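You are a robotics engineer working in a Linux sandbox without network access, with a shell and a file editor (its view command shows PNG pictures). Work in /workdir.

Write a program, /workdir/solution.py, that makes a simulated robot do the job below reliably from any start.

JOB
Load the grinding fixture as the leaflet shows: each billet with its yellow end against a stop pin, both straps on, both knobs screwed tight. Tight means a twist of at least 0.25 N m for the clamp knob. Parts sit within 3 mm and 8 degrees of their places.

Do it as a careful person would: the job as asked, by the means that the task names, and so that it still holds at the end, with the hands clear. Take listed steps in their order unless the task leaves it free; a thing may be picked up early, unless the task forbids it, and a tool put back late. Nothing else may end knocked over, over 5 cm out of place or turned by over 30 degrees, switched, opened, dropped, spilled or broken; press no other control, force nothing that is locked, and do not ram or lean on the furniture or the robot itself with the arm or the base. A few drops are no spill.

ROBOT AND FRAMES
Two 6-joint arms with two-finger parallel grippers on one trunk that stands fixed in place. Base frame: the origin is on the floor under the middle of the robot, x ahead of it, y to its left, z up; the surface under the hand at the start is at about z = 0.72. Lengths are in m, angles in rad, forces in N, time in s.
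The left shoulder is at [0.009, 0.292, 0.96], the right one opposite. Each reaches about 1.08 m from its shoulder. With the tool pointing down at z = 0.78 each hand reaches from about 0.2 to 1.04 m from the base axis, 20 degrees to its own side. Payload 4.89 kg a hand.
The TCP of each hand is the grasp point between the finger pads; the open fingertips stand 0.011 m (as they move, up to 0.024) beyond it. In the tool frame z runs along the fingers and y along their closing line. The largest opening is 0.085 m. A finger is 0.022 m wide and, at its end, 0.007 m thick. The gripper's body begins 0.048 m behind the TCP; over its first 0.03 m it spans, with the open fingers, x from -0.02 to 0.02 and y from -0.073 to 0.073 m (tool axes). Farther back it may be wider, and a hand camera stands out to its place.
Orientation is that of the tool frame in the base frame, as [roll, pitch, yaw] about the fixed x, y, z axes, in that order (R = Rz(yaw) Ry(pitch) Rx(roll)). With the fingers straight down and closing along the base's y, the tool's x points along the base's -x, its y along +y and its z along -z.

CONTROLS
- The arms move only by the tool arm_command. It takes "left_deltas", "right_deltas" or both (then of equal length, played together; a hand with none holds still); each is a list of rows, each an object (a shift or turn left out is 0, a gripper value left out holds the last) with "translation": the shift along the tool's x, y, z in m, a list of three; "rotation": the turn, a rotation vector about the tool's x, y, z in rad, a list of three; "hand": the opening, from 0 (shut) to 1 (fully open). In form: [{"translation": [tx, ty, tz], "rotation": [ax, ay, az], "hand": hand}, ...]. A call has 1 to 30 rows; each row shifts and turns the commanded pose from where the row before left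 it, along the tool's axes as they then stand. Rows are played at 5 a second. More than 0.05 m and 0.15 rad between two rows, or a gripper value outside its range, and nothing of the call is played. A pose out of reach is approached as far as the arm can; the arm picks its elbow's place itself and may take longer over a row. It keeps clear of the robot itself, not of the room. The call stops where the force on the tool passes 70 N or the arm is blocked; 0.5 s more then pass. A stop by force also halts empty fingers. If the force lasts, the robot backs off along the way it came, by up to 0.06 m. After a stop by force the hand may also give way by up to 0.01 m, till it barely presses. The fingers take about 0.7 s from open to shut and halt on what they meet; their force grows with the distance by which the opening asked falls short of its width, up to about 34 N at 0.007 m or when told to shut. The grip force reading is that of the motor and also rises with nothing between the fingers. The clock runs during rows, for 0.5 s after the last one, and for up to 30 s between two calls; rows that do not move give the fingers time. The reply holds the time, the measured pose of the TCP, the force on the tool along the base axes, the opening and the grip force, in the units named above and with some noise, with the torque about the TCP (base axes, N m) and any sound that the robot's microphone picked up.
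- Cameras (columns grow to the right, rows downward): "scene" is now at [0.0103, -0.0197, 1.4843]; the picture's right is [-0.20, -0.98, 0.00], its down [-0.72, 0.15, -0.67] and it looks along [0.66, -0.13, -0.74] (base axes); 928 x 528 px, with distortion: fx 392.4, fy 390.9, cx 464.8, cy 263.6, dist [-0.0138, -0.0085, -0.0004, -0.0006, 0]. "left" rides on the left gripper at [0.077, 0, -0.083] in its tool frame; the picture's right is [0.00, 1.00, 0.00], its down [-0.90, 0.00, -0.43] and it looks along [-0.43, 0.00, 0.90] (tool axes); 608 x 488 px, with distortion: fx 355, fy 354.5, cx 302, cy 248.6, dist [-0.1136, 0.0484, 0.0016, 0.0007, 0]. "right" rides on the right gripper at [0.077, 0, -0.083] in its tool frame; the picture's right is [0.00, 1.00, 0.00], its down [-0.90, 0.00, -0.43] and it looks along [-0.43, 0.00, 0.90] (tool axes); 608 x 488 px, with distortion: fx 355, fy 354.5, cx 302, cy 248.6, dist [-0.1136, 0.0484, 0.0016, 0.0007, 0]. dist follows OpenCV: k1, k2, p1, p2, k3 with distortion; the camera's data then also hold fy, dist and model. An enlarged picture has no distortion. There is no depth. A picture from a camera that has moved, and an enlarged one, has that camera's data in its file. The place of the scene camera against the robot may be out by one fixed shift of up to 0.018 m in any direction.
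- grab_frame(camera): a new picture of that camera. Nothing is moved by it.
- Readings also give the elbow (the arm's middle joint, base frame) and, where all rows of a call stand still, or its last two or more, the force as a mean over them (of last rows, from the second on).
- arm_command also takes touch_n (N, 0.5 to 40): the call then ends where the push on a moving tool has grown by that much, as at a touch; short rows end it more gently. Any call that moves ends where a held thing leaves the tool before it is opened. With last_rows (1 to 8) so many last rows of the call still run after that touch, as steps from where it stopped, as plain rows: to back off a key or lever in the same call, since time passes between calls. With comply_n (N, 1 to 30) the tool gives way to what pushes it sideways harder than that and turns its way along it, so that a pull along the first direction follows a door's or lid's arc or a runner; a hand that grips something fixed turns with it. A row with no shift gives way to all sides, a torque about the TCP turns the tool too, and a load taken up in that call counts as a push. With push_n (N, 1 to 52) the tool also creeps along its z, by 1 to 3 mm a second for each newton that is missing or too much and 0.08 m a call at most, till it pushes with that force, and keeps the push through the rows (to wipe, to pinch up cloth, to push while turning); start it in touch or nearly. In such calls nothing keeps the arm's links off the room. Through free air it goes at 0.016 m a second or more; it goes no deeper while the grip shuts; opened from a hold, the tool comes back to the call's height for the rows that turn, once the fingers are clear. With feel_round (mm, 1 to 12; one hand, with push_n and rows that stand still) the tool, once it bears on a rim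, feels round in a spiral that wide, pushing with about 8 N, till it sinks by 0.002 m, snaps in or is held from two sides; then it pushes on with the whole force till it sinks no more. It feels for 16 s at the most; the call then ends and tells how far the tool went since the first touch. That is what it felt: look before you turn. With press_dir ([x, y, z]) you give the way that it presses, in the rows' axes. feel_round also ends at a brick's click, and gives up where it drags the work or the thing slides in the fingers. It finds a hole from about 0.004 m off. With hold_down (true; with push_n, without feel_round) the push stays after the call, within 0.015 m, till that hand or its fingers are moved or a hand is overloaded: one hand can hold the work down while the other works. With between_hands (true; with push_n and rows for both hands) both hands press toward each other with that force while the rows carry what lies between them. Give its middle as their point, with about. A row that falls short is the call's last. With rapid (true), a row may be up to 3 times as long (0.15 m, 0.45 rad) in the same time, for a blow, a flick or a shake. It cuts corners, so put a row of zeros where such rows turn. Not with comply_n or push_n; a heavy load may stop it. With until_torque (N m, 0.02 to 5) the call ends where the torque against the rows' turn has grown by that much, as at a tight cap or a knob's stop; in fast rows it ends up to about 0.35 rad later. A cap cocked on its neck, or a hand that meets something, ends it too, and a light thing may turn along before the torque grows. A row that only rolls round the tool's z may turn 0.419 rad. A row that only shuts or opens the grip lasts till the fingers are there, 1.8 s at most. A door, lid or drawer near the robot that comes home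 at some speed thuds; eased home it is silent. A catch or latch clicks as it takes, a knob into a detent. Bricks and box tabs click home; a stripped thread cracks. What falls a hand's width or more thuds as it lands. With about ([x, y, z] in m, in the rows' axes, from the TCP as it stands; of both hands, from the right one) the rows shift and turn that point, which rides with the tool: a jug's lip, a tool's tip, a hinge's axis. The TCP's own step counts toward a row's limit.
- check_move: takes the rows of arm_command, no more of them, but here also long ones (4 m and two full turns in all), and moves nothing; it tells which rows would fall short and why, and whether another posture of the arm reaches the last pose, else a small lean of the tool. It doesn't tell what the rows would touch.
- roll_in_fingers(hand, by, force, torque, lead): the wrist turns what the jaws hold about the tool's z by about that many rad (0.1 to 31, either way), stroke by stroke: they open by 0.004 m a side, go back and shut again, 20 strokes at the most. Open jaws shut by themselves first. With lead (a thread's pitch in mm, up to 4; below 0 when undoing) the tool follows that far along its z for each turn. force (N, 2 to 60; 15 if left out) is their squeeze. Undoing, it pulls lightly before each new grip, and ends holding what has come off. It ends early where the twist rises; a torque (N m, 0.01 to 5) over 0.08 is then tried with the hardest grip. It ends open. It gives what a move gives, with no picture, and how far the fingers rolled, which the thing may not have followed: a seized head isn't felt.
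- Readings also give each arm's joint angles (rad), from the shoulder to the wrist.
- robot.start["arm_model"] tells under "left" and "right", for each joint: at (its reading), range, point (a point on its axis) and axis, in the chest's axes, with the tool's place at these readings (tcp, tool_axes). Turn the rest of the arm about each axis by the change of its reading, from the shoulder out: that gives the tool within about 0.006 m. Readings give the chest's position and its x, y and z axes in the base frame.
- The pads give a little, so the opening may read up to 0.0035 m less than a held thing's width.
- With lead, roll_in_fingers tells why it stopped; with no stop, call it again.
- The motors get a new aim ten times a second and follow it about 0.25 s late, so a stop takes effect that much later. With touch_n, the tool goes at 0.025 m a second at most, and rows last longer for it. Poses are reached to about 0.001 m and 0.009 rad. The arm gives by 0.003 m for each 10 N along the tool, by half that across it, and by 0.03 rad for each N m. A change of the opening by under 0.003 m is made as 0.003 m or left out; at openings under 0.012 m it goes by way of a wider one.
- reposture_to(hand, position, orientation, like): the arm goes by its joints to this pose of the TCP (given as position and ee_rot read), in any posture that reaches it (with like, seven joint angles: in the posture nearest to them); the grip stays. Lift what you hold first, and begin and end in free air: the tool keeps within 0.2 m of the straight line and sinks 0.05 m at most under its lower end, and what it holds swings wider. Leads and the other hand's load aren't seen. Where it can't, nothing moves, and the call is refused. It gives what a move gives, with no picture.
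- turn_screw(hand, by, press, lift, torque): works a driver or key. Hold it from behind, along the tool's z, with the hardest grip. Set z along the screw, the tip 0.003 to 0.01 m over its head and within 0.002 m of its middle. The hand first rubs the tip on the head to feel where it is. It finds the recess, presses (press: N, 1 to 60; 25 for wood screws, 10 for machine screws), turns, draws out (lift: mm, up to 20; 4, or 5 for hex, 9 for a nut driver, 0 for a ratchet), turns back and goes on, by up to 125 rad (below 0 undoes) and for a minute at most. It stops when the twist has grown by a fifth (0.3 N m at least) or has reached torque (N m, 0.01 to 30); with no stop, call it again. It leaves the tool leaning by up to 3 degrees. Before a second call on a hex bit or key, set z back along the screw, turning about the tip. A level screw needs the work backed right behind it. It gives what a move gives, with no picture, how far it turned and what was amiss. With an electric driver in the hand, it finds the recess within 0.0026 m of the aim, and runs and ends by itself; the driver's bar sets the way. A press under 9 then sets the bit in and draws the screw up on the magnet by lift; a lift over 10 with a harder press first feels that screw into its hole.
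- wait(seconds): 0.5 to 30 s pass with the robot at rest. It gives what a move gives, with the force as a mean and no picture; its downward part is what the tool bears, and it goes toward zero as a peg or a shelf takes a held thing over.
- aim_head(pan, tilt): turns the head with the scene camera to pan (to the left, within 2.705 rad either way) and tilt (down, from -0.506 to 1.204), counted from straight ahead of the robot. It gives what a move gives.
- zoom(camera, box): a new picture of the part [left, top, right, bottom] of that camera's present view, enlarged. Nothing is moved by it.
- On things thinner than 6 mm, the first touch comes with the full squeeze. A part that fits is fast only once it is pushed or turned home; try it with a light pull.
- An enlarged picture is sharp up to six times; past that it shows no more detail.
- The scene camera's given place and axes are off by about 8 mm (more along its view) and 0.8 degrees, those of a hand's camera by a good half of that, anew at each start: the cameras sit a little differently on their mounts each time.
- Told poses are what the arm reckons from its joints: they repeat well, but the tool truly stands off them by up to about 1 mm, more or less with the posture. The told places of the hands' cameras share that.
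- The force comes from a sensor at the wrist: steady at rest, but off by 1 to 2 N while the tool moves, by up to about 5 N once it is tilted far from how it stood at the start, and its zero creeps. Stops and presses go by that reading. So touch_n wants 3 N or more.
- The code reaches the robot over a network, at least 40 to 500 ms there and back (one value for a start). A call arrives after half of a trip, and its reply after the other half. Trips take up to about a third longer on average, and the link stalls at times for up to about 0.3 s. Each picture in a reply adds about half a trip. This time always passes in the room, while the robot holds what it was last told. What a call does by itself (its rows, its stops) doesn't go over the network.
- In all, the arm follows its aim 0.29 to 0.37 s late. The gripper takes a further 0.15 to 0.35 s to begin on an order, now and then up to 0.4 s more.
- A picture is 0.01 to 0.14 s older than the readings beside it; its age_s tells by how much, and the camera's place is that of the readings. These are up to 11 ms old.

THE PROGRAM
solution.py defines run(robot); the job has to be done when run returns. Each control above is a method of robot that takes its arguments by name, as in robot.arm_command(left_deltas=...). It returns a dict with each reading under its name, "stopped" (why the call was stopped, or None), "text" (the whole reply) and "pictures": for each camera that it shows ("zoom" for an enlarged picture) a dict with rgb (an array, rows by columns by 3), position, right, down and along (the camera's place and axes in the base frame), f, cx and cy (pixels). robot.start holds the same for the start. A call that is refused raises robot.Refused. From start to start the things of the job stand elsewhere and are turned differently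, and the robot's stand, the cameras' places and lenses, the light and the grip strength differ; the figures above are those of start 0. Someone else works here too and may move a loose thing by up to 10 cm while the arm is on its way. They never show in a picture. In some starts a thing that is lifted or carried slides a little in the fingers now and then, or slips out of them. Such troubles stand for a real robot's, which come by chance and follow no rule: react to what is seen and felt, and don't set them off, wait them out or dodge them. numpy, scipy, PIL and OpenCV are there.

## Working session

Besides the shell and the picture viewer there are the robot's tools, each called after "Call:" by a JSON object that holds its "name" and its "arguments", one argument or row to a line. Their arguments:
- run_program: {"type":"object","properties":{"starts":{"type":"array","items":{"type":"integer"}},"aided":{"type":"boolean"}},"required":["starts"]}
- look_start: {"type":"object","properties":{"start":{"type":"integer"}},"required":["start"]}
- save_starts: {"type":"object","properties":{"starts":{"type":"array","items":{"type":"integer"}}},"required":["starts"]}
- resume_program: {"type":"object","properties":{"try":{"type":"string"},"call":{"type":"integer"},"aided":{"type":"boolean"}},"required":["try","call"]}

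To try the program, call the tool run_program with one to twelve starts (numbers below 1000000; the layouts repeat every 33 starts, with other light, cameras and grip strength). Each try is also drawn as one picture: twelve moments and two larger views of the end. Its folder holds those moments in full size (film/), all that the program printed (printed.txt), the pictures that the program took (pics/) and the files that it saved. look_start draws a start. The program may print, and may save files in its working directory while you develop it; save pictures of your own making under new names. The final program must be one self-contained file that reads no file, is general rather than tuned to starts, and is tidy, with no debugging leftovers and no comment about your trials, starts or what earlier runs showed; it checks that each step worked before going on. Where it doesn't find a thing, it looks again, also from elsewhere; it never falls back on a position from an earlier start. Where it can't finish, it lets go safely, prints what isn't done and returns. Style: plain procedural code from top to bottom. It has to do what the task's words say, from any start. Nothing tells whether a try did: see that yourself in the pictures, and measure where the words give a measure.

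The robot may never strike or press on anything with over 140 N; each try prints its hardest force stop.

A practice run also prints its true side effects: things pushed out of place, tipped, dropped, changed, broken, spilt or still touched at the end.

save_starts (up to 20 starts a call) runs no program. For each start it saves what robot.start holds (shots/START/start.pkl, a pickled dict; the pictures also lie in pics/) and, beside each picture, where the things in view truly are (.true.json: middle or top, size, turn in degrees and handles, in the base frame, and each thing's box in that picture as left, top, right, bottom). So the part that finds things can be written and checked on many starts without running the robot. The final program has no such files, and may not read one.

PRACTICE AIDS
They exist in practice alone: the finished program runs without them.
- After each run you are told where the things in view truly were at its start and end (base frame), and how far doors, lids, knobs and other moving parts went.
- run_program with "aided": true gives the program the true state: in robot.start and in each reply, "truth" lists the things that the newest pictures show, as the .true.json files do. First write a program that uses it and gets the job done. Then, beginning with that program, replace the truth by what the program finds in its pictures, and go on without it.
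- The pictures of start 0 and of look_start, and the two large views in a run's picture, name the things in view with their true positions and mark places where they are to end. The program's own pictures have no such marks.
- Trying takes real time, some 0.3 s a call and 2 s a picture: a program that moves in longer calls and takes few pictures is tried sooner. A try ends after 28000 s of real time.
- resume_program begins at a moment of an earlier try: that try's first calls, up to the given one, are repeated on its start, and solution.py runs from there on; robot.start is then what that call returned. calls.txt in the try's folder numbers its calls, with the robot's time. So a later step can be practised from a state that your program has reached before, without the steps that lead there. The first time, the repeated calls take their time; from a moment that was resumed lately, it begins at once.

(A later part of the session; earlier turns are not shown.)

```bash
cd /workdir; cut -c1-420 runs/009_start0/printed.txt | tail -32; cat dev/ex7.py | tail -32
```

```text
roll right t 591.3 p [0.8193, -0.075, 0.8232] F [-1.2, -0.1, 0.1] M [0.01, -0.17, 0.01] w 0.0611 0.0 the twist at the wrist rose to the torque asked for ['fingers rolled: 14.678', 'strokes: 7']
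the twist at the wrist rose to the torque asked for [0.269, 0.983, 0.0, 0.93, 1.915, 1.583, 0.941] {'stopped': 'the twist at the wrist rose to the torque asked for', 'time_s': 591.3, 'fingers rolled': 14.678, 'strokes': 7}
    clamp knob [0.819, -0.075, 0.8] fix -0.065 -0.0007 yaw -175.0 tilt 0 {}
    clamp knob [0.517, -0.192, 0.733] fix 0.231 -0.1322 yaw 156.0 tilt 0 {}
grip right t 592.7 p [0.8193, -0.075, 0.8232] F [-1.2, -0.1, -0.4] M [0.0, -0.18, 0.01] w 0.0611 0.1  []
grip right t 597.9 p [0.5163, -0.1915, 0.8465] F [-0.1, 0.1, 0.3] M [0.01, -0.01, 0.01] w 0.0559 0.0  []
grip right t 603.7 p [0.5168, -0.1912, 0.7569] F [-0.7, -0.5, 0.8] M [0.11, -0.08, 0.02] w 0.0408 34.2  []
err [-0.9  0.6  0.4] [ 2. -2. -3.] right t 605.5 p [0.5161, -0.1914, 0.8471] F [0.0, 0.0, -0.9] M [0.0, 0.02, 0.0] w 0.0408 33.5  []
err [ 0.2  0.1 -0.2] [ 1. -1. -5.] right t 608.9 p [0.7255, -0.17, 0.843] F [0.1, 0.3, -0.1] M [-0.04, 0.02, 0.0] w 0.0408 33.8  []
    clamp knob [0.819, -0.075, 0.8] fix -0.065 -0.0007 yaw -175.0 tilt 0 {}
    clamp knob [0.725, -0.171, 0.819] fix 0.0693 0.0004 yaw 105.0 tilt 0 {}
err [ 0.1  0.  20.1] [ 0. -2. -5.] right t 610.7 p [0.7254, -0.1701, 0.8383] F [-0.3, -0.1, 1.4] M [0.03, -0.05, 0.02] w 0.0408 33.4 stopped in row 4 (right hand): the force on the tool changed by as much as was asked; the commanded pose now lies on the row's line, as far along as t []
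feel right t 615.3 p [0.7255, -0.1678, 0.8333] F [-0.3, -0.1, 0.7] M [0.07, -0.1, 0.02] w 0.0408 33.5 stopped in row 3 (right hand): it sank and bears again, or is held from two sides; the commanded pose is now the measured one ['the right tool went since the first touch: [0.0003, 0.0022, -0.0051]']
    clamp knob [0.819, -0.075, 0.8] fix -0.065 -0.0007 yaw -175.0 tilt 0 {}
    clamp knob [0.725, -0.168, 0.809] fix 0.0672 -0.0017 yaw 105.0 tilt 0 {}
roll right t 647.8 p [0.7258, -0.1684, 0.8318] F [-0.2, -0.6, -0.2] M [0.08, -0.01, 0.0] w 0.0608 0.0  ['fingers rolled: 6.301', 'strokes: 4']
None [0.168, 0.686, 0.0, 1.468, 2.162, 1.557, 0.969] {'stopped': None, 'time_s': 647.8, 'fingers rolled': 6.301, 'strokes': 4}
    clamp knob [0.819, -0.075, 0.8] fix -0.065 -0.0007 yaw -175.0 tilt 0 {}
    clamp knob [0.725, -0.168, 0.807] fix 0.0672 -0.0017 yaw 104.0 tilt 0 {}
roll right t 719.3 p [0.7257, -0.1682, 0.8285] F [-0.4, 0.1, 0.4] M [-0.02, -0.06, 0.0] w 0.0608 0.0  ['fingers rolled: 17.453', 'strokes: 7']
None [0.169, 0.689, 0.0, 1.473, 2.175, 1.562, 2.709] {'stopped': None, 'time_s': 719.3, 'fingers rolled': 17.453, 'strokes': 7}
    clamp knob [0.819, -0.075, 0.8] fix -0.065 -0.0007 yaw -175.0 tilt 0 {}
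    clamp knob [0.725, -0.168, 0.803] fix 0.0672 -0.0017 yaw -177.0 tilt 0 {}
roll right t 796.4 p [0.7261, -0.1682, 0.8253] F [-0.1, 0.0, 0.0] M [-0.01, -0.01, 0.0] w 0.0608 0.1 the twist at the wrist rose to the torque asked for ['fingers rolled: 14.242', 'strokes: 7']
the twist at the wrist rose to the torque asked for [0.171, 0.696, 0.0, 1.468, 2.171, 1.567, 0.812] {'stopped': 'the twist at the wrist rose to the torque asked for', 'time_s': 796.4, 'fingers rolled': 14.242, 'strokes': 7}
    clamp knob [0.819, -0.075, 0.8] fix -0.065 -0.0007 yaw -175.0 tilt 0 {}
    clamp knob [0.725, -0.168, 0.8] fix 0.0672 -0.0017 yaw 68.0 tilt 0 {}
grip right t 797.7 p [0.7261, -0.1682, 0.8253] F [0.0, -0.1, 0.3] M [0.03, 0.01, 0.01] w 0.0608 0.0  []
    clamp strap [0.817, -0.075, 0.777] fix -0.0636 -0.0021 yaw -133.0 tilt 0 {}
    clamp strap [0.725, -0.167, 0.777] fix 0.0665 -0.0024 yaw -135.0 tilt 0 {}
    clamp knob [0.819, -0.075, 0.8] fix -0.065 -0.0007 yaw -175.0 tilt 0 {}
    clamp knob [0.725, -0.168, 0.8] fix 0.0672 -0.0017 yaw 68.0 tilt 0 {}
        S.r=S.robot.arm_command(right_deltas=[{}]*3,push_n=8,feel_round=4); S.cmd['right']=None; rep('right','feel')
    grip(A,0.04)
    go(A,pose(A)[0]+Z*0.08,quiet=True)
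    truth('strap',S.robot.grab_frame(camera=A))
def knob(c,yaw,sx,off):
    A='right'; p=np.array(c); p[2]=0.746-0.013+0.0237
    turnto(A,p+Z*0.09,yaw); grip(A,0.056)
    S.robot.zoom(camera=A,box=[202,168,402,328])
    go(A,p+Z*0.03,quiet=True); go(A,p,touch_n=6,quiet=True); grip(A,0)
    go(A,p+Z*0.09,step=0.02)
    q=fx(sx+off,0,0.8015+p[2]-0.72)
    turnto(A,q+Z*0.02,FY-np.pi/2); go(A,q+Z*0.005)
    truth('knob',S.robot.zoom(camera=A,box=[182,230,422,422]))
    go(A,q-Z*0.02,touch_n=4,step=0.003)
    if off:
        S.r=S.robot.arm_command(right_deltas=[{}]*3,push_n=8,feel_round=4); S.cmd['right']=None; rep('right','feel')
    else:
        S.r=S.robot.arm_command(right_deltas=[{}]*8,push_n=6); S.cmd['right']=None; rep('right','push')
    truth('knob',S.robot.grab_frame(camera=A))
    for k in range(4):
        S.r=S.robot.roll_in_fingers(hand=A,by=6.3 if k==0 else 31,torque=0.45,lead=1.5); S.cmd[A]=None; rep(A,'roll'); print(S.r['stopped'],S.r['right_joint angles'],{k:v for k,v in S.r.items() if not k.startswith(('left','right','chest','head','text','truth','pict'))})
        truth('knob',S.robot.grab_frame(camera=A))
        if S.r['stopped']: break
    grip(A,0.06)
    go(A,pose(A)[0]+Z*0.08,quiet=True)
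def run(robot):
    S.robot=robot; S.r=robot.start
    strap([0.596,-0.252,0],np.radians(-134),0.066,0.0025)
    knob([0.631,-0.079,0],np.radians(-87+30-120),-0.066,0)
    knob([0.517,-0.192,0],np.radians(156+30),0.066,0.0025)
    turnto('right',[0.35,-0.45,1.05],np.pi)
    truth('clamp',robot.zoom(camera='scene',box=[395,195,515,285]))
```

```bash
cd /workdir/dev; ls -la; wc -l p*.py; cat p1_base.py
```

```text
total 128
drwxr-xr-x 2 agent agent  4096 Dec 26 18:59 .
drwxr-xr-x 7 agent agent  4096 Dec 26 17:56 ..
-rw-r--r-- 1 agent agent   780 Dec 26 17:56 ex1.py
-rw-r--r-- 1 agent agent  1860 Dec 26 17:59 ex2.py
-rw-r--r-- 1 agent agent  1022 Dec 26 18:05 ex3.py
-rw-r--r-- 1 agent agent  1793 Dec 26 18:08 ex4.py
-rw-r--r-- 1 agent agent  1945 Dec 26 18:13 ex5.py
-rw-r--r-- 1 agent agent  1893 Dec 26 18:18 ex6.py
-rw-r--r-- 1 agent agent  2134 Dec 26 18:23 ex7.py
-rw-r--r-- 1 agent agent  3046 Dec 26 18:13 ex_lib.py
-rw-r--r-- 1 agent agent 11382 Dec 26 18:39 fix.pkl
-rw-r--r-- 1 agent agent  3813 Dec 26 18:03 geo.py
-rw-r--r-- 1 agent agent  1205 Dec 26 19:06 lib.py
-rw-r--r-- 1 agent agent 11975 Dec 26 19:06 p1_base.py
-rw-r--r-- 1 agent agent  1894 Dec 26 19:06 p2a_solids.py
-rw-r--r-- 1 agent agent 15492 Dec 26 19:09 p2b_parts.py
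-rw-r--r-- 1 agent agent 11044 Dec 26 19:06 p3_arms.py
-rw-r--r-- 1 agent agent  1830 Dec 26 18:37 t_fix.py
-rw-r--r-- 1 agent agent  1186 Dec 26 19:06 t_hand.py
-rw-r--r-- 1 agent agent  2398 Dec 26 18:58 t_knob.py
-rw-r--r-- 1 agent agent  1149 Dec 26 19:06 t_parts.py
-rw-r--r-- 1 agent agent  1078 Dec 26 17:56 util.py
-rw-r--r-- 1 agent agent  1982 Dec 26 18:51 x_collect.py
  283 p1_base.py
   37 p2a_solids.py
  302 p2b_parts.py
  254 p3_arms.py
  876 total
"""Load the grinding fixture in the leaflet's order: stop pins, billets, straps, knobs.

The head camera finds the fixture and the loose parts. Both hand cameras are calibrated on the
fixture; they measure each part before it is gripped, in the fingers, and in its place. A part
that no hand can take straight to its place is first set down, upright, in front of the fixture.
Poses are 4 x 4 matrices in the base frame; lengths are in m, angles in rad.
"""
from types import SimpleNamespace

import cv2
import numpy as np
from scipy.ndimage import map_coordinates
from scipy.optimize import least_squares
from scipy.signal import fftconvolve
from scipy.spatial.transform import Rotation

ARMS = ("right", "left")
UP = np.array([0.0, 0.0, 1.0])
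BENCH_Z = 0.72
FULL_OPENING = 0.085
SHOULDERS = {"right": np.array([0.06, -0.42, 0.96]), "left": np.array([0.06, 0.42, 0.96])}
PARKING = {"right": (0.35, -0.45, 1.05), "left": (0.40, 0.50, 1.05)}
CAMERA_AT, CAMERA_ALONG = np.array([0.077, 0, -0.083]), np.array([-0.43, 0, 0.90])

# The fixture's frame: on the bench between the studs, x along the plate, y toward the stop pins.
PLATE_TOP, RIB_TOP, STUD_TOP = 0.020, 0.028, 0.0817
PLATE_HALF, PLATE_FRONT, PLATE_BACK = 0.135, -0.0288, 0.0662
LANES = (-0.098, -0.034, 0.034, 0.098)
STUDS = (-0.066, 0.066)
HOLE_Y = 0.0356
WORK_AREA = ((-0.48, 0.46), (-0.245, 0.36))
FIXTURE_BOUNDS = np.array([(x, y, z) for x in (-0.16, 0.16) for y in (-0.05, 0.07) for z in (0, 0.1)])
LEAFLET_FACE = np.array([(-0.21, 0, 0), (0.21, 0, 0), (0.21, 0.138, 0.265), (-0.21, 0.138, 0.265)])
RACK_TOP = 0.016
RACK_FACE = np.array([(-0.088, -0.016, RACK_TOP), (0.088, -0.016, RACK_TOP),
                      (0.088, 0.016, RACK_TOP), (-0.088, 0.016, RACK_TOP)])

# How far a part may shift and turn in a fit: on the level, leaning on something, in the fingers.
RESTING = np.array([0.01, 0.01, 0, 0, 0, 0.3])
LEANING = np.array([0.01, 0.01, 0.005, 0.2, 0.2, 0.3])
PINCHED = np.array([0.003, 0.0005, 0.003, 0.005, 0.08, 0.01])

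# What is known while the program runs.
S = SimpleNamespace()


class Trouble(Exception):
    """A step didn't work; the text says which."""


# ---------------------------------------------------------------- geometry

def frame(position=(0, 0, 0), yaw=0.0, pitch=0.0, roll=0.0):
    pose = np.eye(4)
    pose[:3, :3] = Rotation.from_euler("xyz", [roll, pitch, yaw]).as_matrix()
    pose[:3, 3] = position
    return pose


def nudge(shift_and_turn):
    pose = np.eye(4)
    pose[:3, :3] = Rotation.from_rotvec(shift_and_turn[3:]).as_matrix()
    pose[:3, 3] = shift_and_turn[:3]
    return pose


def tool_frame(position, yaw, tilt=0.0):
    """Fingers down, the camera's side toward yaw; a tilt points the fingers toward that side."""
    return frame(position, yaw, -tilt, np.pi)


def shifted(pose, shift):
    pose = pose.copy()
    pose[..., :3, 3] += shift
    return pose


def backed(pose, distance):
    return shifted(pose, -distance * pose[..., :3, 2])


def apply(pose, points):
    return np.asarray(points) @ pose[:3, :3].T + pose[:3, 3]


def inverse(pose):
    return np.linalg.inv(pose)


def yaw_of(pose):
    return np.arctan2(pose[1, 0], pose[0, 0])


def angle_between(a, b):
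    return np.arccos(np.clip((np.trace(a[:3, :3].T @ b[:3, :3]) - 1) / 2, -1, 1))


def distance_between(a, b):
    return np.linalg.norm(a[:3, 3] - b[:3, 3])


def wrapped(angle):
    return (angle + np.pi) % (2 * np.pi) - np.pi


def circle(radius, z=0.0, count=24):
    angles = np.arange(count) * 2 * np.pi / count
    return np.c_[radius * np.cos(angles), radius * np.sin(angles), np.full(count, z)]


def corners(xs, ys, zs):
    return np.array([(x, y, z) for x in xs for y in ys for z in zs], float)


# ---------------------------------------------------------------- pictures

def told_pose(picture):
    pose = np.eye(4)
    pose[:3] = np.array([picture[key] for key in ("right", "down", "along", "position")]).T
    return pose


def view_of(camera, picture):
    return SimpleNamespace(camera=camera, told=told_pose(picture), rgb=np.asarray(picture["rgb"]),
                           f=picture["f"], centre=np.array([picture["cx"], picture["cy"]]))


def camera_pose(view, mount=None):
    return view.told @ nudge(S.mount[view.camera] if mount is None else mount)


def project(view, points, mount=None):
    seen = apply(inverse(camera_pose(view, mount)), points)
    return view.centre + view.f * seen[..., :2] / np.maximum(seen[..., 2:], 0.01)


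def at_height(view, pixel, z):
    pose = camera_pose(view)
    ray = pose[:3, :3] @ np.append((pixel - view.centre) / view.f, 1.0)
    return pose[:3, 3] + ray * (z - pose[2, 3]) / min(ray[2], -0.01)


def pixels_per_metre(view, point):
    return view.f / max(apply(inverse(camera_pose(view)), point)[2], 0.02)


def sample(image, pixels):
    return map_coordinates(image, [pixels[..., 1], pixels[..., 0]], order=1, mode="nearest")


def in_picture(view, pixels, margin=3):
    height, width = view.rgb.shape[:2]
    return ((pixels >= margin) & (pixels < [width - margin, height - margin])).all(axis=-1)


def grey_of(view):
    """The logarithm of the brightness, so that contrasts don't depend on the light."""
    return np.log(cv2.GaussianBlur(view.rgb.astype(np.float32).mean(axis=2), (0, 0), 0.7) + 25)


def find_edges(image, pixels, normals, signs, reach, least):
    """Along each normal, the best step that rises (sign 1), falls (-1) or does either (0)."""
    offsets = np.arange(-reach, reach + 0.1, 0.2)
    line = pixels[:, None] + offsets[:, None] * normals[:, None]
    step = sample(image, line + normals[:, None]) - sample(image, line - normals[:, None])
    step = np.where(signs[:, None] == 0, np.abs(step), step * signs[:, None])
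    best = (step * (1 - 0.3 * (offsets / reach) ** 2)).argmax(axis=1)
    rows = np.arange(len(pixels))
    found = (step[rows, best] > least) & (best > 0) & (best < len(offsets) - 1)
    return found, line[rows, best]


# ---------------------------------------------------------------- the fixture and its neighbours

def fixture_edges(ribs=False):
    """Points on the fixture's edges, their outward normals, and how the brightness changes."""
    ring, along = circle(1.0), np.linspace(-0.95, 0.95, 24)
    middle, half = (PLATE_BACK + PLATE_FRONT) / 2, (PLATE_BACK - PLATE_FRONT) / 2
    edges = [(0.0061 * ring + (x, HOLE_Y, PLATE_TOP), ring, 1) for x in LANES]
    for side in (-1, 1):
        edges.append((corners(along * PLATE_HALF, [middle + side * half], [PLATE_TOP]),
                      (0, side, 0), min(side, 0)))
        edges.append((corners([side * PLATE_HALF], middle + along * half, [PLATE_TOP]),
                      (side, 0, 0), 0))
        if ribs:
            edges += [(corners([x + side * 0.019], along * 0.025, [PLATE_TOP]), (1, 0, 0), 0)
                      for x in LANES]
    if not ribs:
        edges += [(0.004 * ring + (x, 0, STUD_TOP), ring, -1) for x in STUDS]
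    return (np.vstack([points for points, _, _ in edges]),
            np.vstack([np.broadcast_to(normal, (24, 3)) for _, normal, _ in edges]),
            np.repeat([sign for _, _, sign in edges], 24))


def seek_fixture(view, centre, span, yaws):
    """Match the directions of the fixture's edges in a top view; gives the likeliest pose."""
    cell = 0.002
    axis = np.arange(-span, span, cell)
    x, y = np.meshgrid(centre[0] + axis, centre[1] + axis)
    pixels = project(view, np.dstack([x, y, np.full_like(x, BENCH_Z + PLATE_TOP + 0.002)]))
    blur = max(0.4 * cell * pixels_per_metre(view, [*centre[:2], BENCH_Z]), 0.3)
    top = sample(cv2.GaussianBlur(grey_of(view), (0, 0), blur), pixels)
    slope = np.gradient(top, axis=1) + 1j * np.gradient(top, axis=0)
    field = slope ** 2 / (np.abs(slope) ** 2 + 0.03 ** 2) * in_picture(view, pixels)
    points, normals, _ = fixture_edges(ribs=True)
    best, best_score = None, -np.inf
    for yaw in yaws:
        turn = frame(yaw=yaw)
        cells = np.round(apply(turn, points)[:, :2] / cell).astype(int)
        pattern = np.zeros((161, 161), complex)
        np.add.at(pattern, (80 - cells[:, 1], 80 - cells[:, 0]),
                  (apply(turn, normals) @ [1, -1j, 0]) ** 2)
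        score = fftconvolve(field, pattern, "same").real.astype(np.float32) / len(points)
        score = cv2.GaussianBlur(score, (0, 0), 0.7)
        peak = np.unravel_index(score.argmax(), score.shape)
        if score[peak] > best_score:
            best, best_score = frame([x[peak], y[peak], BENCH_Z], yaw), score[peak]
    return best


def fit_fixture(views, guesses, firmness, expected=None):
    """Fit the fixture's pose and the camera's place on its mount to the edges in the views.

    Each view's guess is where the fixture seems to be in it. firmness says, for x, y, z and yaw,
    how far it may be from the expected pose, or else from the first guess. Gives the pose, the
    mount, and the share of the edges that fit.
    """
    points, normals, signs = fixture_edges()
    tangents = np.cross(UP, normals)
    greys = [grey_of(view) for view in views]
    expected = guesses[0] if expected is None else expected
    start = np.append(expected[:3, 3], yaw_of(expected))
    spread = np.r_[0.008, 0.008, 0.012, 0.012, 0.012, 0.012, firmness]
    values = np.zeros(10)

    def pose_of(v):
        return frame(start[:3] + v[6:9], start[3] + v[9])

    def misses(v):
        placed = apply(pose_of(v), points)
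        return np.concatenate([((project(view, placed[found], v[:6]) - marks) * across).sum(axis=1)
                               for view, (found, marks, across) in zip(views, seen)])

    for turn, reach in enumerate((0.004, 0.003, 0.002, 0.0012, 0.0012)):
        seen = []
        for view, grey, guess in zip(views, greys, guesses):
            pose, mount = (guess, None) if turn == 0 else (pose_of(values), values[:6])
            pixels = project(view, apply(pose, points), mount)
            along = project(view, apply(pose, points + 1e-4 * tangents), mount) - pixels
            across = along[:, ::-1] * [-1, 1] / np.linalg.norm(along, axis=1, keepdims=True)
            found, marks = find_edges(grey, pixels, across, signs,
                                      max(2.0, reach * pixels_per_metre(view, pose[:3, 3])), 0.06)
            found &= in_picture(view, pixels)
            seen.append((found, marks[found], across[found]))
        for scale in (30.0, 3.0, 1.0) if turn == 0 else (0.6,):
            values = spread * least_squares(
                lambda v: np.append(misses(v * spread), 2 * v), values / spread,
                loss="cauchy", f_scale=scale).x
    share = (np.abs(misses(values)) < 1.0).sum() / (len(points) * len(views))
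    return pose_of(values), values[:6], share


def seek_bright_face(view, face, usual, spans):
    """Find a white four-cornered face near its usual pose by the contrast along its border."""
    steps = np.linspace(0.05, 0.95, 16)[:, None]
    inner, outer = [], []
    for a, b, c in zip(face, np.roll(face, -1, axis=0), np.roll(face, -2, axis=0)):
        inward = 0.003 * (c - b) / np.linalg.norm(c - b)
        inner.append(a + steps * (b - a) + inward)
        outer.append(a + steps * (b - a) - inward)
    border, grey = np.array([np.vstack(inner), np.vstack(outer)]), grey_of(view)
    best = usual
    for span_x, span_y, span_yaw, cell in (spans + (0.004,), (0.004, 0.004, 0.03, 0.001)):
        shifts = corners(np.arange(-span_x, span_x + 1e-6, cell),
                         np.arange(-span_y, span_y + 1e-6, cell), [0]) @ best[:3, :3].T
        found = []
        for yaw in np.linspace(-span_yaw, span_yaw, 2 * int(span_yaw / (5 * cell)) + 1):
            pose = best @ frame(yaw=yaw)
            seen = sample(grey, project(view, apply(pose, border) + shifts[:, None, None]))
            score = np.clip(seen[:, 0] - seen[:, 1], -0.25, 0.25).mean(axis=1)
            found.append((score.max(), shifted(pose, shifts[score.argmax()])))
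        best = max(found, key=lambda item: item[0])[1]
    return best
```

```bash
cd /workdir/dev; cat p2a_solids.py p2b_parts.py
```

```text
# ---------------------------------------------------------------- solid things

def box(pose, xs, ys, zs):
    """A box as the transform into its own frame and its half sizes."""
    limits = np.array([xs, ys, zs], float)
    return inverse(pose @ frame(limits.mean(axis=1))), np.abs(limits[:, 1] - limits[:, 0]) / 2


def distance_to(points, boxes):
    """The distance from each point to the nearest box; negative inside one."""
    into, half = (np.array(column) for column in zip(*boxes))
    x, y, z = (np.abs(points @ into[:, axis, :3].T + into[:, axis, 3]) - half[:, axis]
               for axis in range(3))
    outside = np.sqrt(np.maximum(x, 0) ** 2 + np.maximum(y, 0) ** 2 + np.maximum(z, 0) ** 2)
    return (outside + np.minimum(np.maximum(np.maximum(x, y), z), 0)).min(axis=-1)


def solids(parts, bench=True, studs=True):
    """Boxes for the bench, the wall, what stands fixed on the bench, and the given parts."""
    slope = np.arctan2(LEAFLET_FACE[2, 2], LEAFLET_FACE[2, 1])
    boxes = [box(S.fixture, (-2, 2), (0.45, 0.6), (0, 2)),
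             box(S.fixture, (-PLATE_HALF, PLATE_HALF), (PLATE_FRONT, PLATE_BACK), (0, PLATE_TOP)),
             box(S.fixture, (-0.155, 0.155), (0.004, 0.034), (0, 0.01)),
             box(S.rack, (-0.088, 0.088), (-0.016, 0.016), (0, RACK_TOP)),
             box(S.leaflet @ frame(roll=slope), (-0.21, 0.21), (0, 0.3), (-0.08, 0))]
    boxes += [box(S.fixture, (x + side * 0.0175, x + side * 0.0205), (-0.027, 0.0235), (0, RIB_TOP))
              for x in LANES for side in (-1, 1)]
    if bench:
        boxes.append(box(S.fixture, (-2, 2), (-2, 2), (-0.1, 0)))
    if studs:
        boxes += [box(S.fixture, (x - 0.005, x + 0.005), (-0.005, 0.005), (0, STUD_TOP))
                  for x in STUDS]
    for part in parts:
        boxes += [box(part.pose @ frame(yaw=yaw), *limits) for yaw, *limits in part.kind.boxes]
    return boxes


# ---------------------------------------------------------------- the four kinds of parts

def fingertip(opening):
    """How far the fingers end beyond the TCP."""
    return np.interp(opening, [0.012, 0.034, 0.051, 0.068, 0.085],
                     [0.0249, 0.0237, 0.0213, 0.0175, 0.0115])


def grips_at(point, depth, width, heading, tilts, cost=0.0, seats=0.35, skew=0.0):
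    """Grips, in the part's frame, whose fingers reach the depth beyond the point.

    A skew grip comes in askew and turns the part as it shuts. Grips that are tilted no more than
    seats may put the part in its place; the others only fetch it.
    """
    grips = []
    for tilt in tilts:
        settled = backed(tool_frame(point, heading, tilt), fingertip(width) - depth)
        askew = backed(tool_frame(point, heading + skew, tilt), fingertip(width) - depth)
        for spare, extra in ((0.018, 0.0), (0.009, 0.5)):
            grips.append(SimpleNamespace(
                pose=askew, settled=settled, width=width, seats=abs(tilt) <= seats,
                opening=min(width + spare + 0.035 * abs(skew), FULL_OPENING),
                cost=cost + extra + 2 * abs(tilt) + 6 * abs(skew)))
    return grips


def turns_about_z(count):
    return [frame(yaw=2 * np.pi * step / count) for step in range(count)]


def pin_kind():
    body = np.vstack([circle(radius, z) for radius, z in
                      ((0.005, -0.021), (0.006, -0.02), (0.006, 0.02), (0.005, 0.021))])
    return SimpleNamespace(
        name="stop pin", pieces={"yellow": body},
        boxes=[(0, (-0.006, 0.006), (-0.006, 0.006), (-0.021, 0.021))],
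        rests=[(np.eye(4), 0), (frame(pitch=np.pi / 2), np.pi)],
        alike=np.array([flip @ turn for turn in turns_about_z(24)
                        for flip in (np.eye(4), frame(pitch=np.pi))]),
        grips=grips_at((0, 0, 0.0115), 0.0095, 0.012, 0, (0, -0.33, 0.33, 0.7))
        + grips_at((0, 0, -0.005), -0.0046, 0.012, 0, (-np.pi / 4, np.pi / 4), 2.0),
        places=[frame([x, HOLE_Y, 0.027]) for x in LANES], entry=0.014, floor=PLATE_TOP)


def billet_kind():
    rounding = circle(0.004)[:, [0, 2, 1]]
    body, end = [(corners([-0.0125, 0.0125], ys, [-0.0125, 0.0125])[:, None] + rounding)
                 .reshape(-1, 3) for ys in ((-0.035, 0.021), (0.021, 0.035))]
    tilts, grips = (0, -0.33, 0.33, -0.55, 0.55, 0.78), []
    for heading in (-np.pi / 2, np.pi / 2):
        grips += grips_at((0, 0, 0.006), 0.0105, 0.070, heading + np.pi / 2, tilts, 1.0, -1)
        for y in (-0.0165, 0, 0.0165):
            for skew in (0, -0.21, 0.21, -0.42, 0.42):
                grips += grips_at((0, y, 0.006), 0.0105, 0.033, heading, tilts, 15 * abs(y),
                                  0.35 if y < 0 and not skew else -1, skew)
    return SimpleNamespace(
        name="billet", pieces={"yellow": end, "dark": body},
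        boxes=[(0, (-0.0165, 0.0165), (-0.035, 0.035), (-0.0165, 0.0165))],
        rests=[(np.eye(4), 2 * np.pi)],
        alike=np.array([frame(pitch=step * np.pi / 2) for step in range(4)]), grips=grips,
        places=[frame([x, HOLE_Y - 0.041, 0.0365]) for x in LANES], entry=0.008, floor=0.0)


def strap_kind():
    bar = (-0.047, 0.047), (-0.013, 0.013), (-0.004, 0.01)
    lug = (-0.014, 0.014), (-0.013, 0.013), (-0.01, -0.004)
    return SimpleNamespace(
        name="strap", pieces={"blue": corners(*bar)}, boxes=[(0, *bar), (0, *lug)],
        rests=[(np.eye(4), np.pi)], alike=np.array(turns_about_z(2)),
        grips=[grip for x in (0, -0.015, 0.015) for grip in
               grips_at((x, 0, 0.0045), 0.0055, 0.026, 0, (0, -0.33, 0.33, 0.6), 50 * abs(x))],
        places=[frame([x, 0, 0.057]) for x in STUDS], entry=0.0347, floor=0.0)


def knob_kind():
    lobe = np.vstack([circle(radius, z) for radius, z in
                      ((0.0024, 0.0), (0.0036, 0.003), (0.0036, 0.0102), (0.0022, 0.013))])
    return SimpleNamespace(
        name="knob", pieces={"red": (circle(0.017, 0, 6)[:, None] + lobe).reshape(-1, 3)},
        boxes=[(step * np.pi / 3, (-0.02, 0.02), (-0.007, 0.007), (-0.013, 0.013))
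               for step in range(3)],
        rests=[(np.eye(4), np.pi / 3)], alike=np.array(turns_about_z(24)),
        grips=grips_at((0, 0, 0.007), 0.006, 0.041, 0, (0, -0.33, 0.33, 0.6), seats=0.0),
        places=[frame([x, 0, 0.080]) for x in STUDS], entry=0.0147, floor=0.0)


PIN, BILLET, STRAP, KNOB = KINDS = pin_kind(), billet_kind(), strap_kind(), knob_kind()


def part_at(kind, pose, floor=0.0):
    """A part; what it has below the floor, a height over the bench, is hidden in a hole."""
    return SimpleNamespace(kind=kind, pose=pose, floor=floor)


def is_upright(part):
    return part.pose[2, 2] > 0.9


def body_of(kind):
    """Points all over the part's boxes, in its own frame."""
    return np.vstack([apply(frame(yaw=yaw), corners(*[
        np.linspace(low, high, 2 + int((high - low) / 0.013)) for low, high in limits]))
        for yaw, *limits in kind.boxes])


def shown_points(part, points):
    points = apply(part.pose, points)
    return np.c_[points[:, :2], np.maximum(points[:, 2], BENCH_Z + part.floor - 0.001)]


# ---------------------------------------------------------------- seeing the parts

def hull_of(view, points):
    """Those of the points that make up their outline in the view, in order."""
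    pixels = project(view, points).astype(np.float32)
    return points[cv2.convexHull(pixels, returnPoints=False).ravel()]


def paint(image, view, points, value, origin=(0, 0)):
    points = points[apply(inverse(camera_pose(view)), points)[:, 2] > 0.02]
    if len(points):
        pixels = project(view, hull_of(view, points)) - origin
        cv2.fillConvexPoly(image, np.round(16 * pixels).astype(np.int32), value, shift=4)


def filled_in(points):
    """Four corners, given in order, as a grid of points between them."""
    a, b = np.meshgrid(*[np.linspace(0, 1, 30)] * 2)
    return (points[0] + a.reshape(-1, 1) * (points[1] - points[0])
            + b.reshape(-1, 1) * (points[3] - points[0]))


def read_colours(view):
    """Give the view a shade and a mask for each colour, and the region where parts can show."""
    view.usable = np.zeros(view.rgb.shape[:2], np.uint8)
    area = corners(*[np.linspace(*span, 30) for span in WORK_AREA], [0, 0.04])
    paint(view.usable, view, apply(S.fixture, area), 1)
    bench = view.rgb[view.usable > 0]
    bench = np.median(bench[bench.sum(axis=1) >= np.percentile(bench.sum(axis=1), 35)], axis=0)
    rgb = cv2.GaussianBlur((view.rgb / bench).astype(np.float32), (0, 0), 0.7)
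    red, green, blue = rgb.transpose(2, 0, 1)
    wide = np.ones((int(0.07 * view.f / max(camera_pose(view)[2, 3] - BENCH_Z, 0.1)),) * 2)
    bright = np.minimum(rgb.mean(axis=2), 1.0)
    bright /= np.maximum(cv2.morphologyEx(bright, cv2.MORPH_CLOSE, wide), 0.45)
    yellow = cv2.morphologyEx(np.maximum(green - blue, 0) / (red + 0.15), cv2.MORPH_TOPHAT, wide)
    levels = {"yellow": yellow - 0.19, "blue": (blue - red) / (blue + 0.15) - 0.24,
              "red": (red - green - np.abs(green - blue)) / (red + 0.15) - 0.22}
    view.shades = {colour: np.minimum(level, 0.22) for colour, level in levels.items()}
    view.shades["dark"] = -bright
    levels["dark"] = np.minimum(0.56 - bright, -np.max(list(levels.values()), axis=0))
    view.masks = {colour: np.clip(0.5 + level / 0.16, 0, 1) for colour, level in levels.items()}
    paint(view.usable, view, apply(S.leaflet, filled_in(LEAFLET_FACE) + (0, 0.004, 0.008)), 0)
    if view.camera in ARMS:
        for piece in finger_pieces(view.opening):
            for side in (-1, 1):
                paint(view.usable, view, apply(view.tool, piece * [1, side, 1]), 0)
    return view


def outline(view, part):
    """Points along the part's outline, their outward normals in the picture, and their colours."""
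    ring = hull_of(view, shown_points(part, np.vstack(list(part.kind.pieces.values()))))
    ring = np.vstack([ring, ring[:1]])
    along = np.diff(project(view, ring), axis=0)
    run = np.r_[0, np.cumsum(np.linalg.norm(along, axis=1))]
    marks = np.linspace(0, run[-1], 100, endpoint=False)
    points = np.array([np.interp(marks, run, values) for values in ring.T]).T
    along = along[np.searchsorted(run, marks, "right") - 1]
    colours = list(part.kind.pieces)
    return (points, along[:, ::-1] * [1, -1] / np.linalg.norm(along, axis=1, keepdims=True),
            np.where(apply(inverse(part.pose), points)[:, 1] > 0.021, colours[0], colours[-1]))


def fit_part(view, part, spread, others, axes=None, reach=0.004):
    """Fit a part's pose to its outline; the result's share says how much of the outline fits.

    spread says how far it may shift along, and turn about, the axes (else upright ones through
    its middle). The other parts and what stands on the bench may hide some of it.
    """
    axes = frame(part.pose[:3, 3]) if axes is None else axes
    held, values, hiding = inverse(axes) @ part.pose, np.zeros(6), solids(others)
    scale = pixels_per_metre(view, part.pose[:3, 3])

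    def pose_of(v):
        return axes @ nudge(v * spread) @ held

    def misses(v):
        placed = project(view, apply(pose_of(v) @ inverse(part.pose), points[found]))
        return ((placed - marks[found]) * normals[found]).sum(axis=1)

    for width in (reach, reach, reach / 2, 0.001, 0.001):
        part = part_at(part.kind, pose_of(values), part.floor)
        points, normals, colours = outline(view, part)
        pixels = project(view, points)
        sight = camera_pose(view)[:3, 3] - points
        sight /= np.linalg.norm(sight, axis=1, keepdims=True)
        sight = points + np.arange(0.004, 0.09, 0.003)[:, None, None] * sight
        seen = (distance_to(sight, hiding).min(axis=0) > 0) & in_picture(view, pixels)
        seen &= sample(view.usable, pixels + 2 * normals) > 0
        found, marks = np.zeros(len(points), bool), pixels.copy()
        for colour in part.kind.pieces:
            mine = colours == colour
            found[mine], marks[mine] = find_edges(view.shades[colour], pixels[mine], normals[mine],
                                                  -np.ones(mine.sum()), max(width * scale, 2), 0.04)
        found &= seen
        values = least_squares(lambda v: np.append(misses(v), v), values, loss="cauchy",
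                               f_scale=max(0.7, width * scale / 4)).x
    result = part_at(part.kind, pose_of(values), part.floor)
    result.share = (np.abs(misses(values)) < max(1.2, 0.0007 * scale)).sum() / max(seen.sum(), 35)
    return result


def match(view, masks, part, slack):
    """Slide the part's silhouette over the masks; gives the best score and the part moved there."""
    pieces = {colour: shown_points(part, points) for colour, points in part.kind.pieces.items()}
    pixels = project(view, np.vstack(list(pieces.values())))
    rim = int(0.004 * pixels_per_metre(view, part.pose[:3, 3])) + 3
    origin = np.floor(pixels.min(axis=0)).astype(int) - rim
    size = np.ceil(pixels.max(axis=0)).astype(int) + rim - origin
    labels = np.zeros(size[::-1], np.uint8)
    eye = camera_pose(view)[:3, 3]
    colours = sorted(pieces, key=lambda colour: -np.linalg.norm(pieces[colour].mean(axis=0) - eye))
    for label, colour in enumerate(colours, 1):
        paint(labels, view, pieces[colour], label, origin)
    outside = cv2.distanceTransform((labels == 0).astype(np.uint8), cv2.DIST_L2, 3)

    def cover(colour, region):
        window = cv2.getRectSubPix(masks[colour], size + 2 * slack, origin + (size - 1) / 2)
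        return cv2.matchTemplate(window, np.float32(region / (region.sum() + 1)), cv2.TM_CCORR)

    fills = np.array([cover(colour, labels == label) for label, colour in enumerate(colours, 1)])
    score = (fills.min(axis=0) + fills.mean(axis=0)) / 2
    score -= 0.7 * sum(cover(colour, (outside > 0.4 * rim) & (outside < rim)) for colour in colours)
    row, column = np.unravel_index(score.argmax(), score.shape)
    centre = part.pose[:3, 3]
    moved = at_height(view, project(view, centre) + (column - slack, row - slack), centre[2])
    return score[row, column], part_at(part.kind, shifted(part.pose, moved - centre), part.floor)


def resting_parts(view, kind, pixel, supports):
    """The ways in which a part could rest with its first colour at that pixel."""
    found = []
    for level in (0.0, PLATE_TOP, RIB_TOP, 0.047, 0.053, 0.067):
        if distance_to(at_height(view, pixel, BENCH_Z + level), supports) > 0.03:
            continue
        for rest, period in kind.rests:
            height = BENCH_Z + level - apply(rest, body_of(kind))[:, 2].min()
            for yaw in np.arange(0, period + 1e-6, np.pi / 18):
                pose = frame((0, 0, height), yaw) @ rest
                middle = apply(pose, next(iter(kind.pieces.values())).mean(axis=0))
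                pose = shifted(pose, at_height(view, pixel, middle[2]) - middle)
                if distance_to(apply(pose, body_of(kind)), supports).min() < 0.005:
                    found.append(part_at(kind, pose))
    if kind is PIN:
        pose = frame(at_height(view, pixel, BENCH_Z + 0.031) - 0.006 * UP)
        if (np.abs(apply(inverse(S.rack), pose[:3, 3])[:2]) < (0.085, 0.011)).all():
            found.append(part_at(PIN, pose, RACK_TOP))
    return found


def likelihood(score, part, supports):
    """A match's score, less where the part would hover or cut into things, more where upright."""
    gap = distance_to(shown_points(part, body_of(part.kind)), supports).min()
    return score + 0.12 * is_upright(part) - 0.5 * (part.pose[2, 3] - BENCH_Z) - 40 * abs(gap)


def find_parts(view, known, kinds=(KNOB, STRAP, BILLET, PIN)):
    """The loose parts that the view shows beside the known ones."""
    unexplained, found = view.usable.copy(), []
    for part in known:
        paint(unexplained, view, shown_points(part, 1.15 * body_of(part.kind)), 0)
    for kind in kinds:
        untried = np.ones_like(unexplained)
        for _ in range(12):
            blobs = (view.masks[next(iter(kind.pieces))] > 0.5) * unexplained * untried
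            count, labels, stats, centres = cv2.connectedComponentsWithStats(blobs)
            if count < 2:
                break
            label = 1 + stats[1:, 4].argmax()
            scale = pixels_per_metre(view, at_height(view, centres[label], BENCH_Z))
            if stats[label, 4] < (0.009 * scale) ** 2:
                break
            masks = {colour: np.where(unexplained, view.masks[colour], np.float32(0.3))
                     for colour in kind.pieces}
            supports = solids(known + found, studs=False)
            matches = [match(view, masks, part, int(stats[label, 2:4].max() / 3) + 3)
                       for part in resting_parts(view, kind, centres[label], supports)]
            matches.sort(key=lambda item: -likelihood(*item, supports))
            part = max((fit_part(view, part, RESTING, known + found) for _, part in matches[:3]),
                       key=lambda part: round(part.share, 1))
            if matches[0][0] > 0.45 and part.share < 0.75:
                leaning = fit_part(view, part, LEANING, known + found)
                part = leaning if leaning.share > part.share + 0.15 else part
            part.score = matches[0][0]
            if part.score > 0.45 and part.share > 0.4:
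                found.append(part)
                paint(unexplained, view, shown_points(part, 1.15 * body_of(kind)), 0)
            else:
                untried[labels == label] = 0
    return found
```

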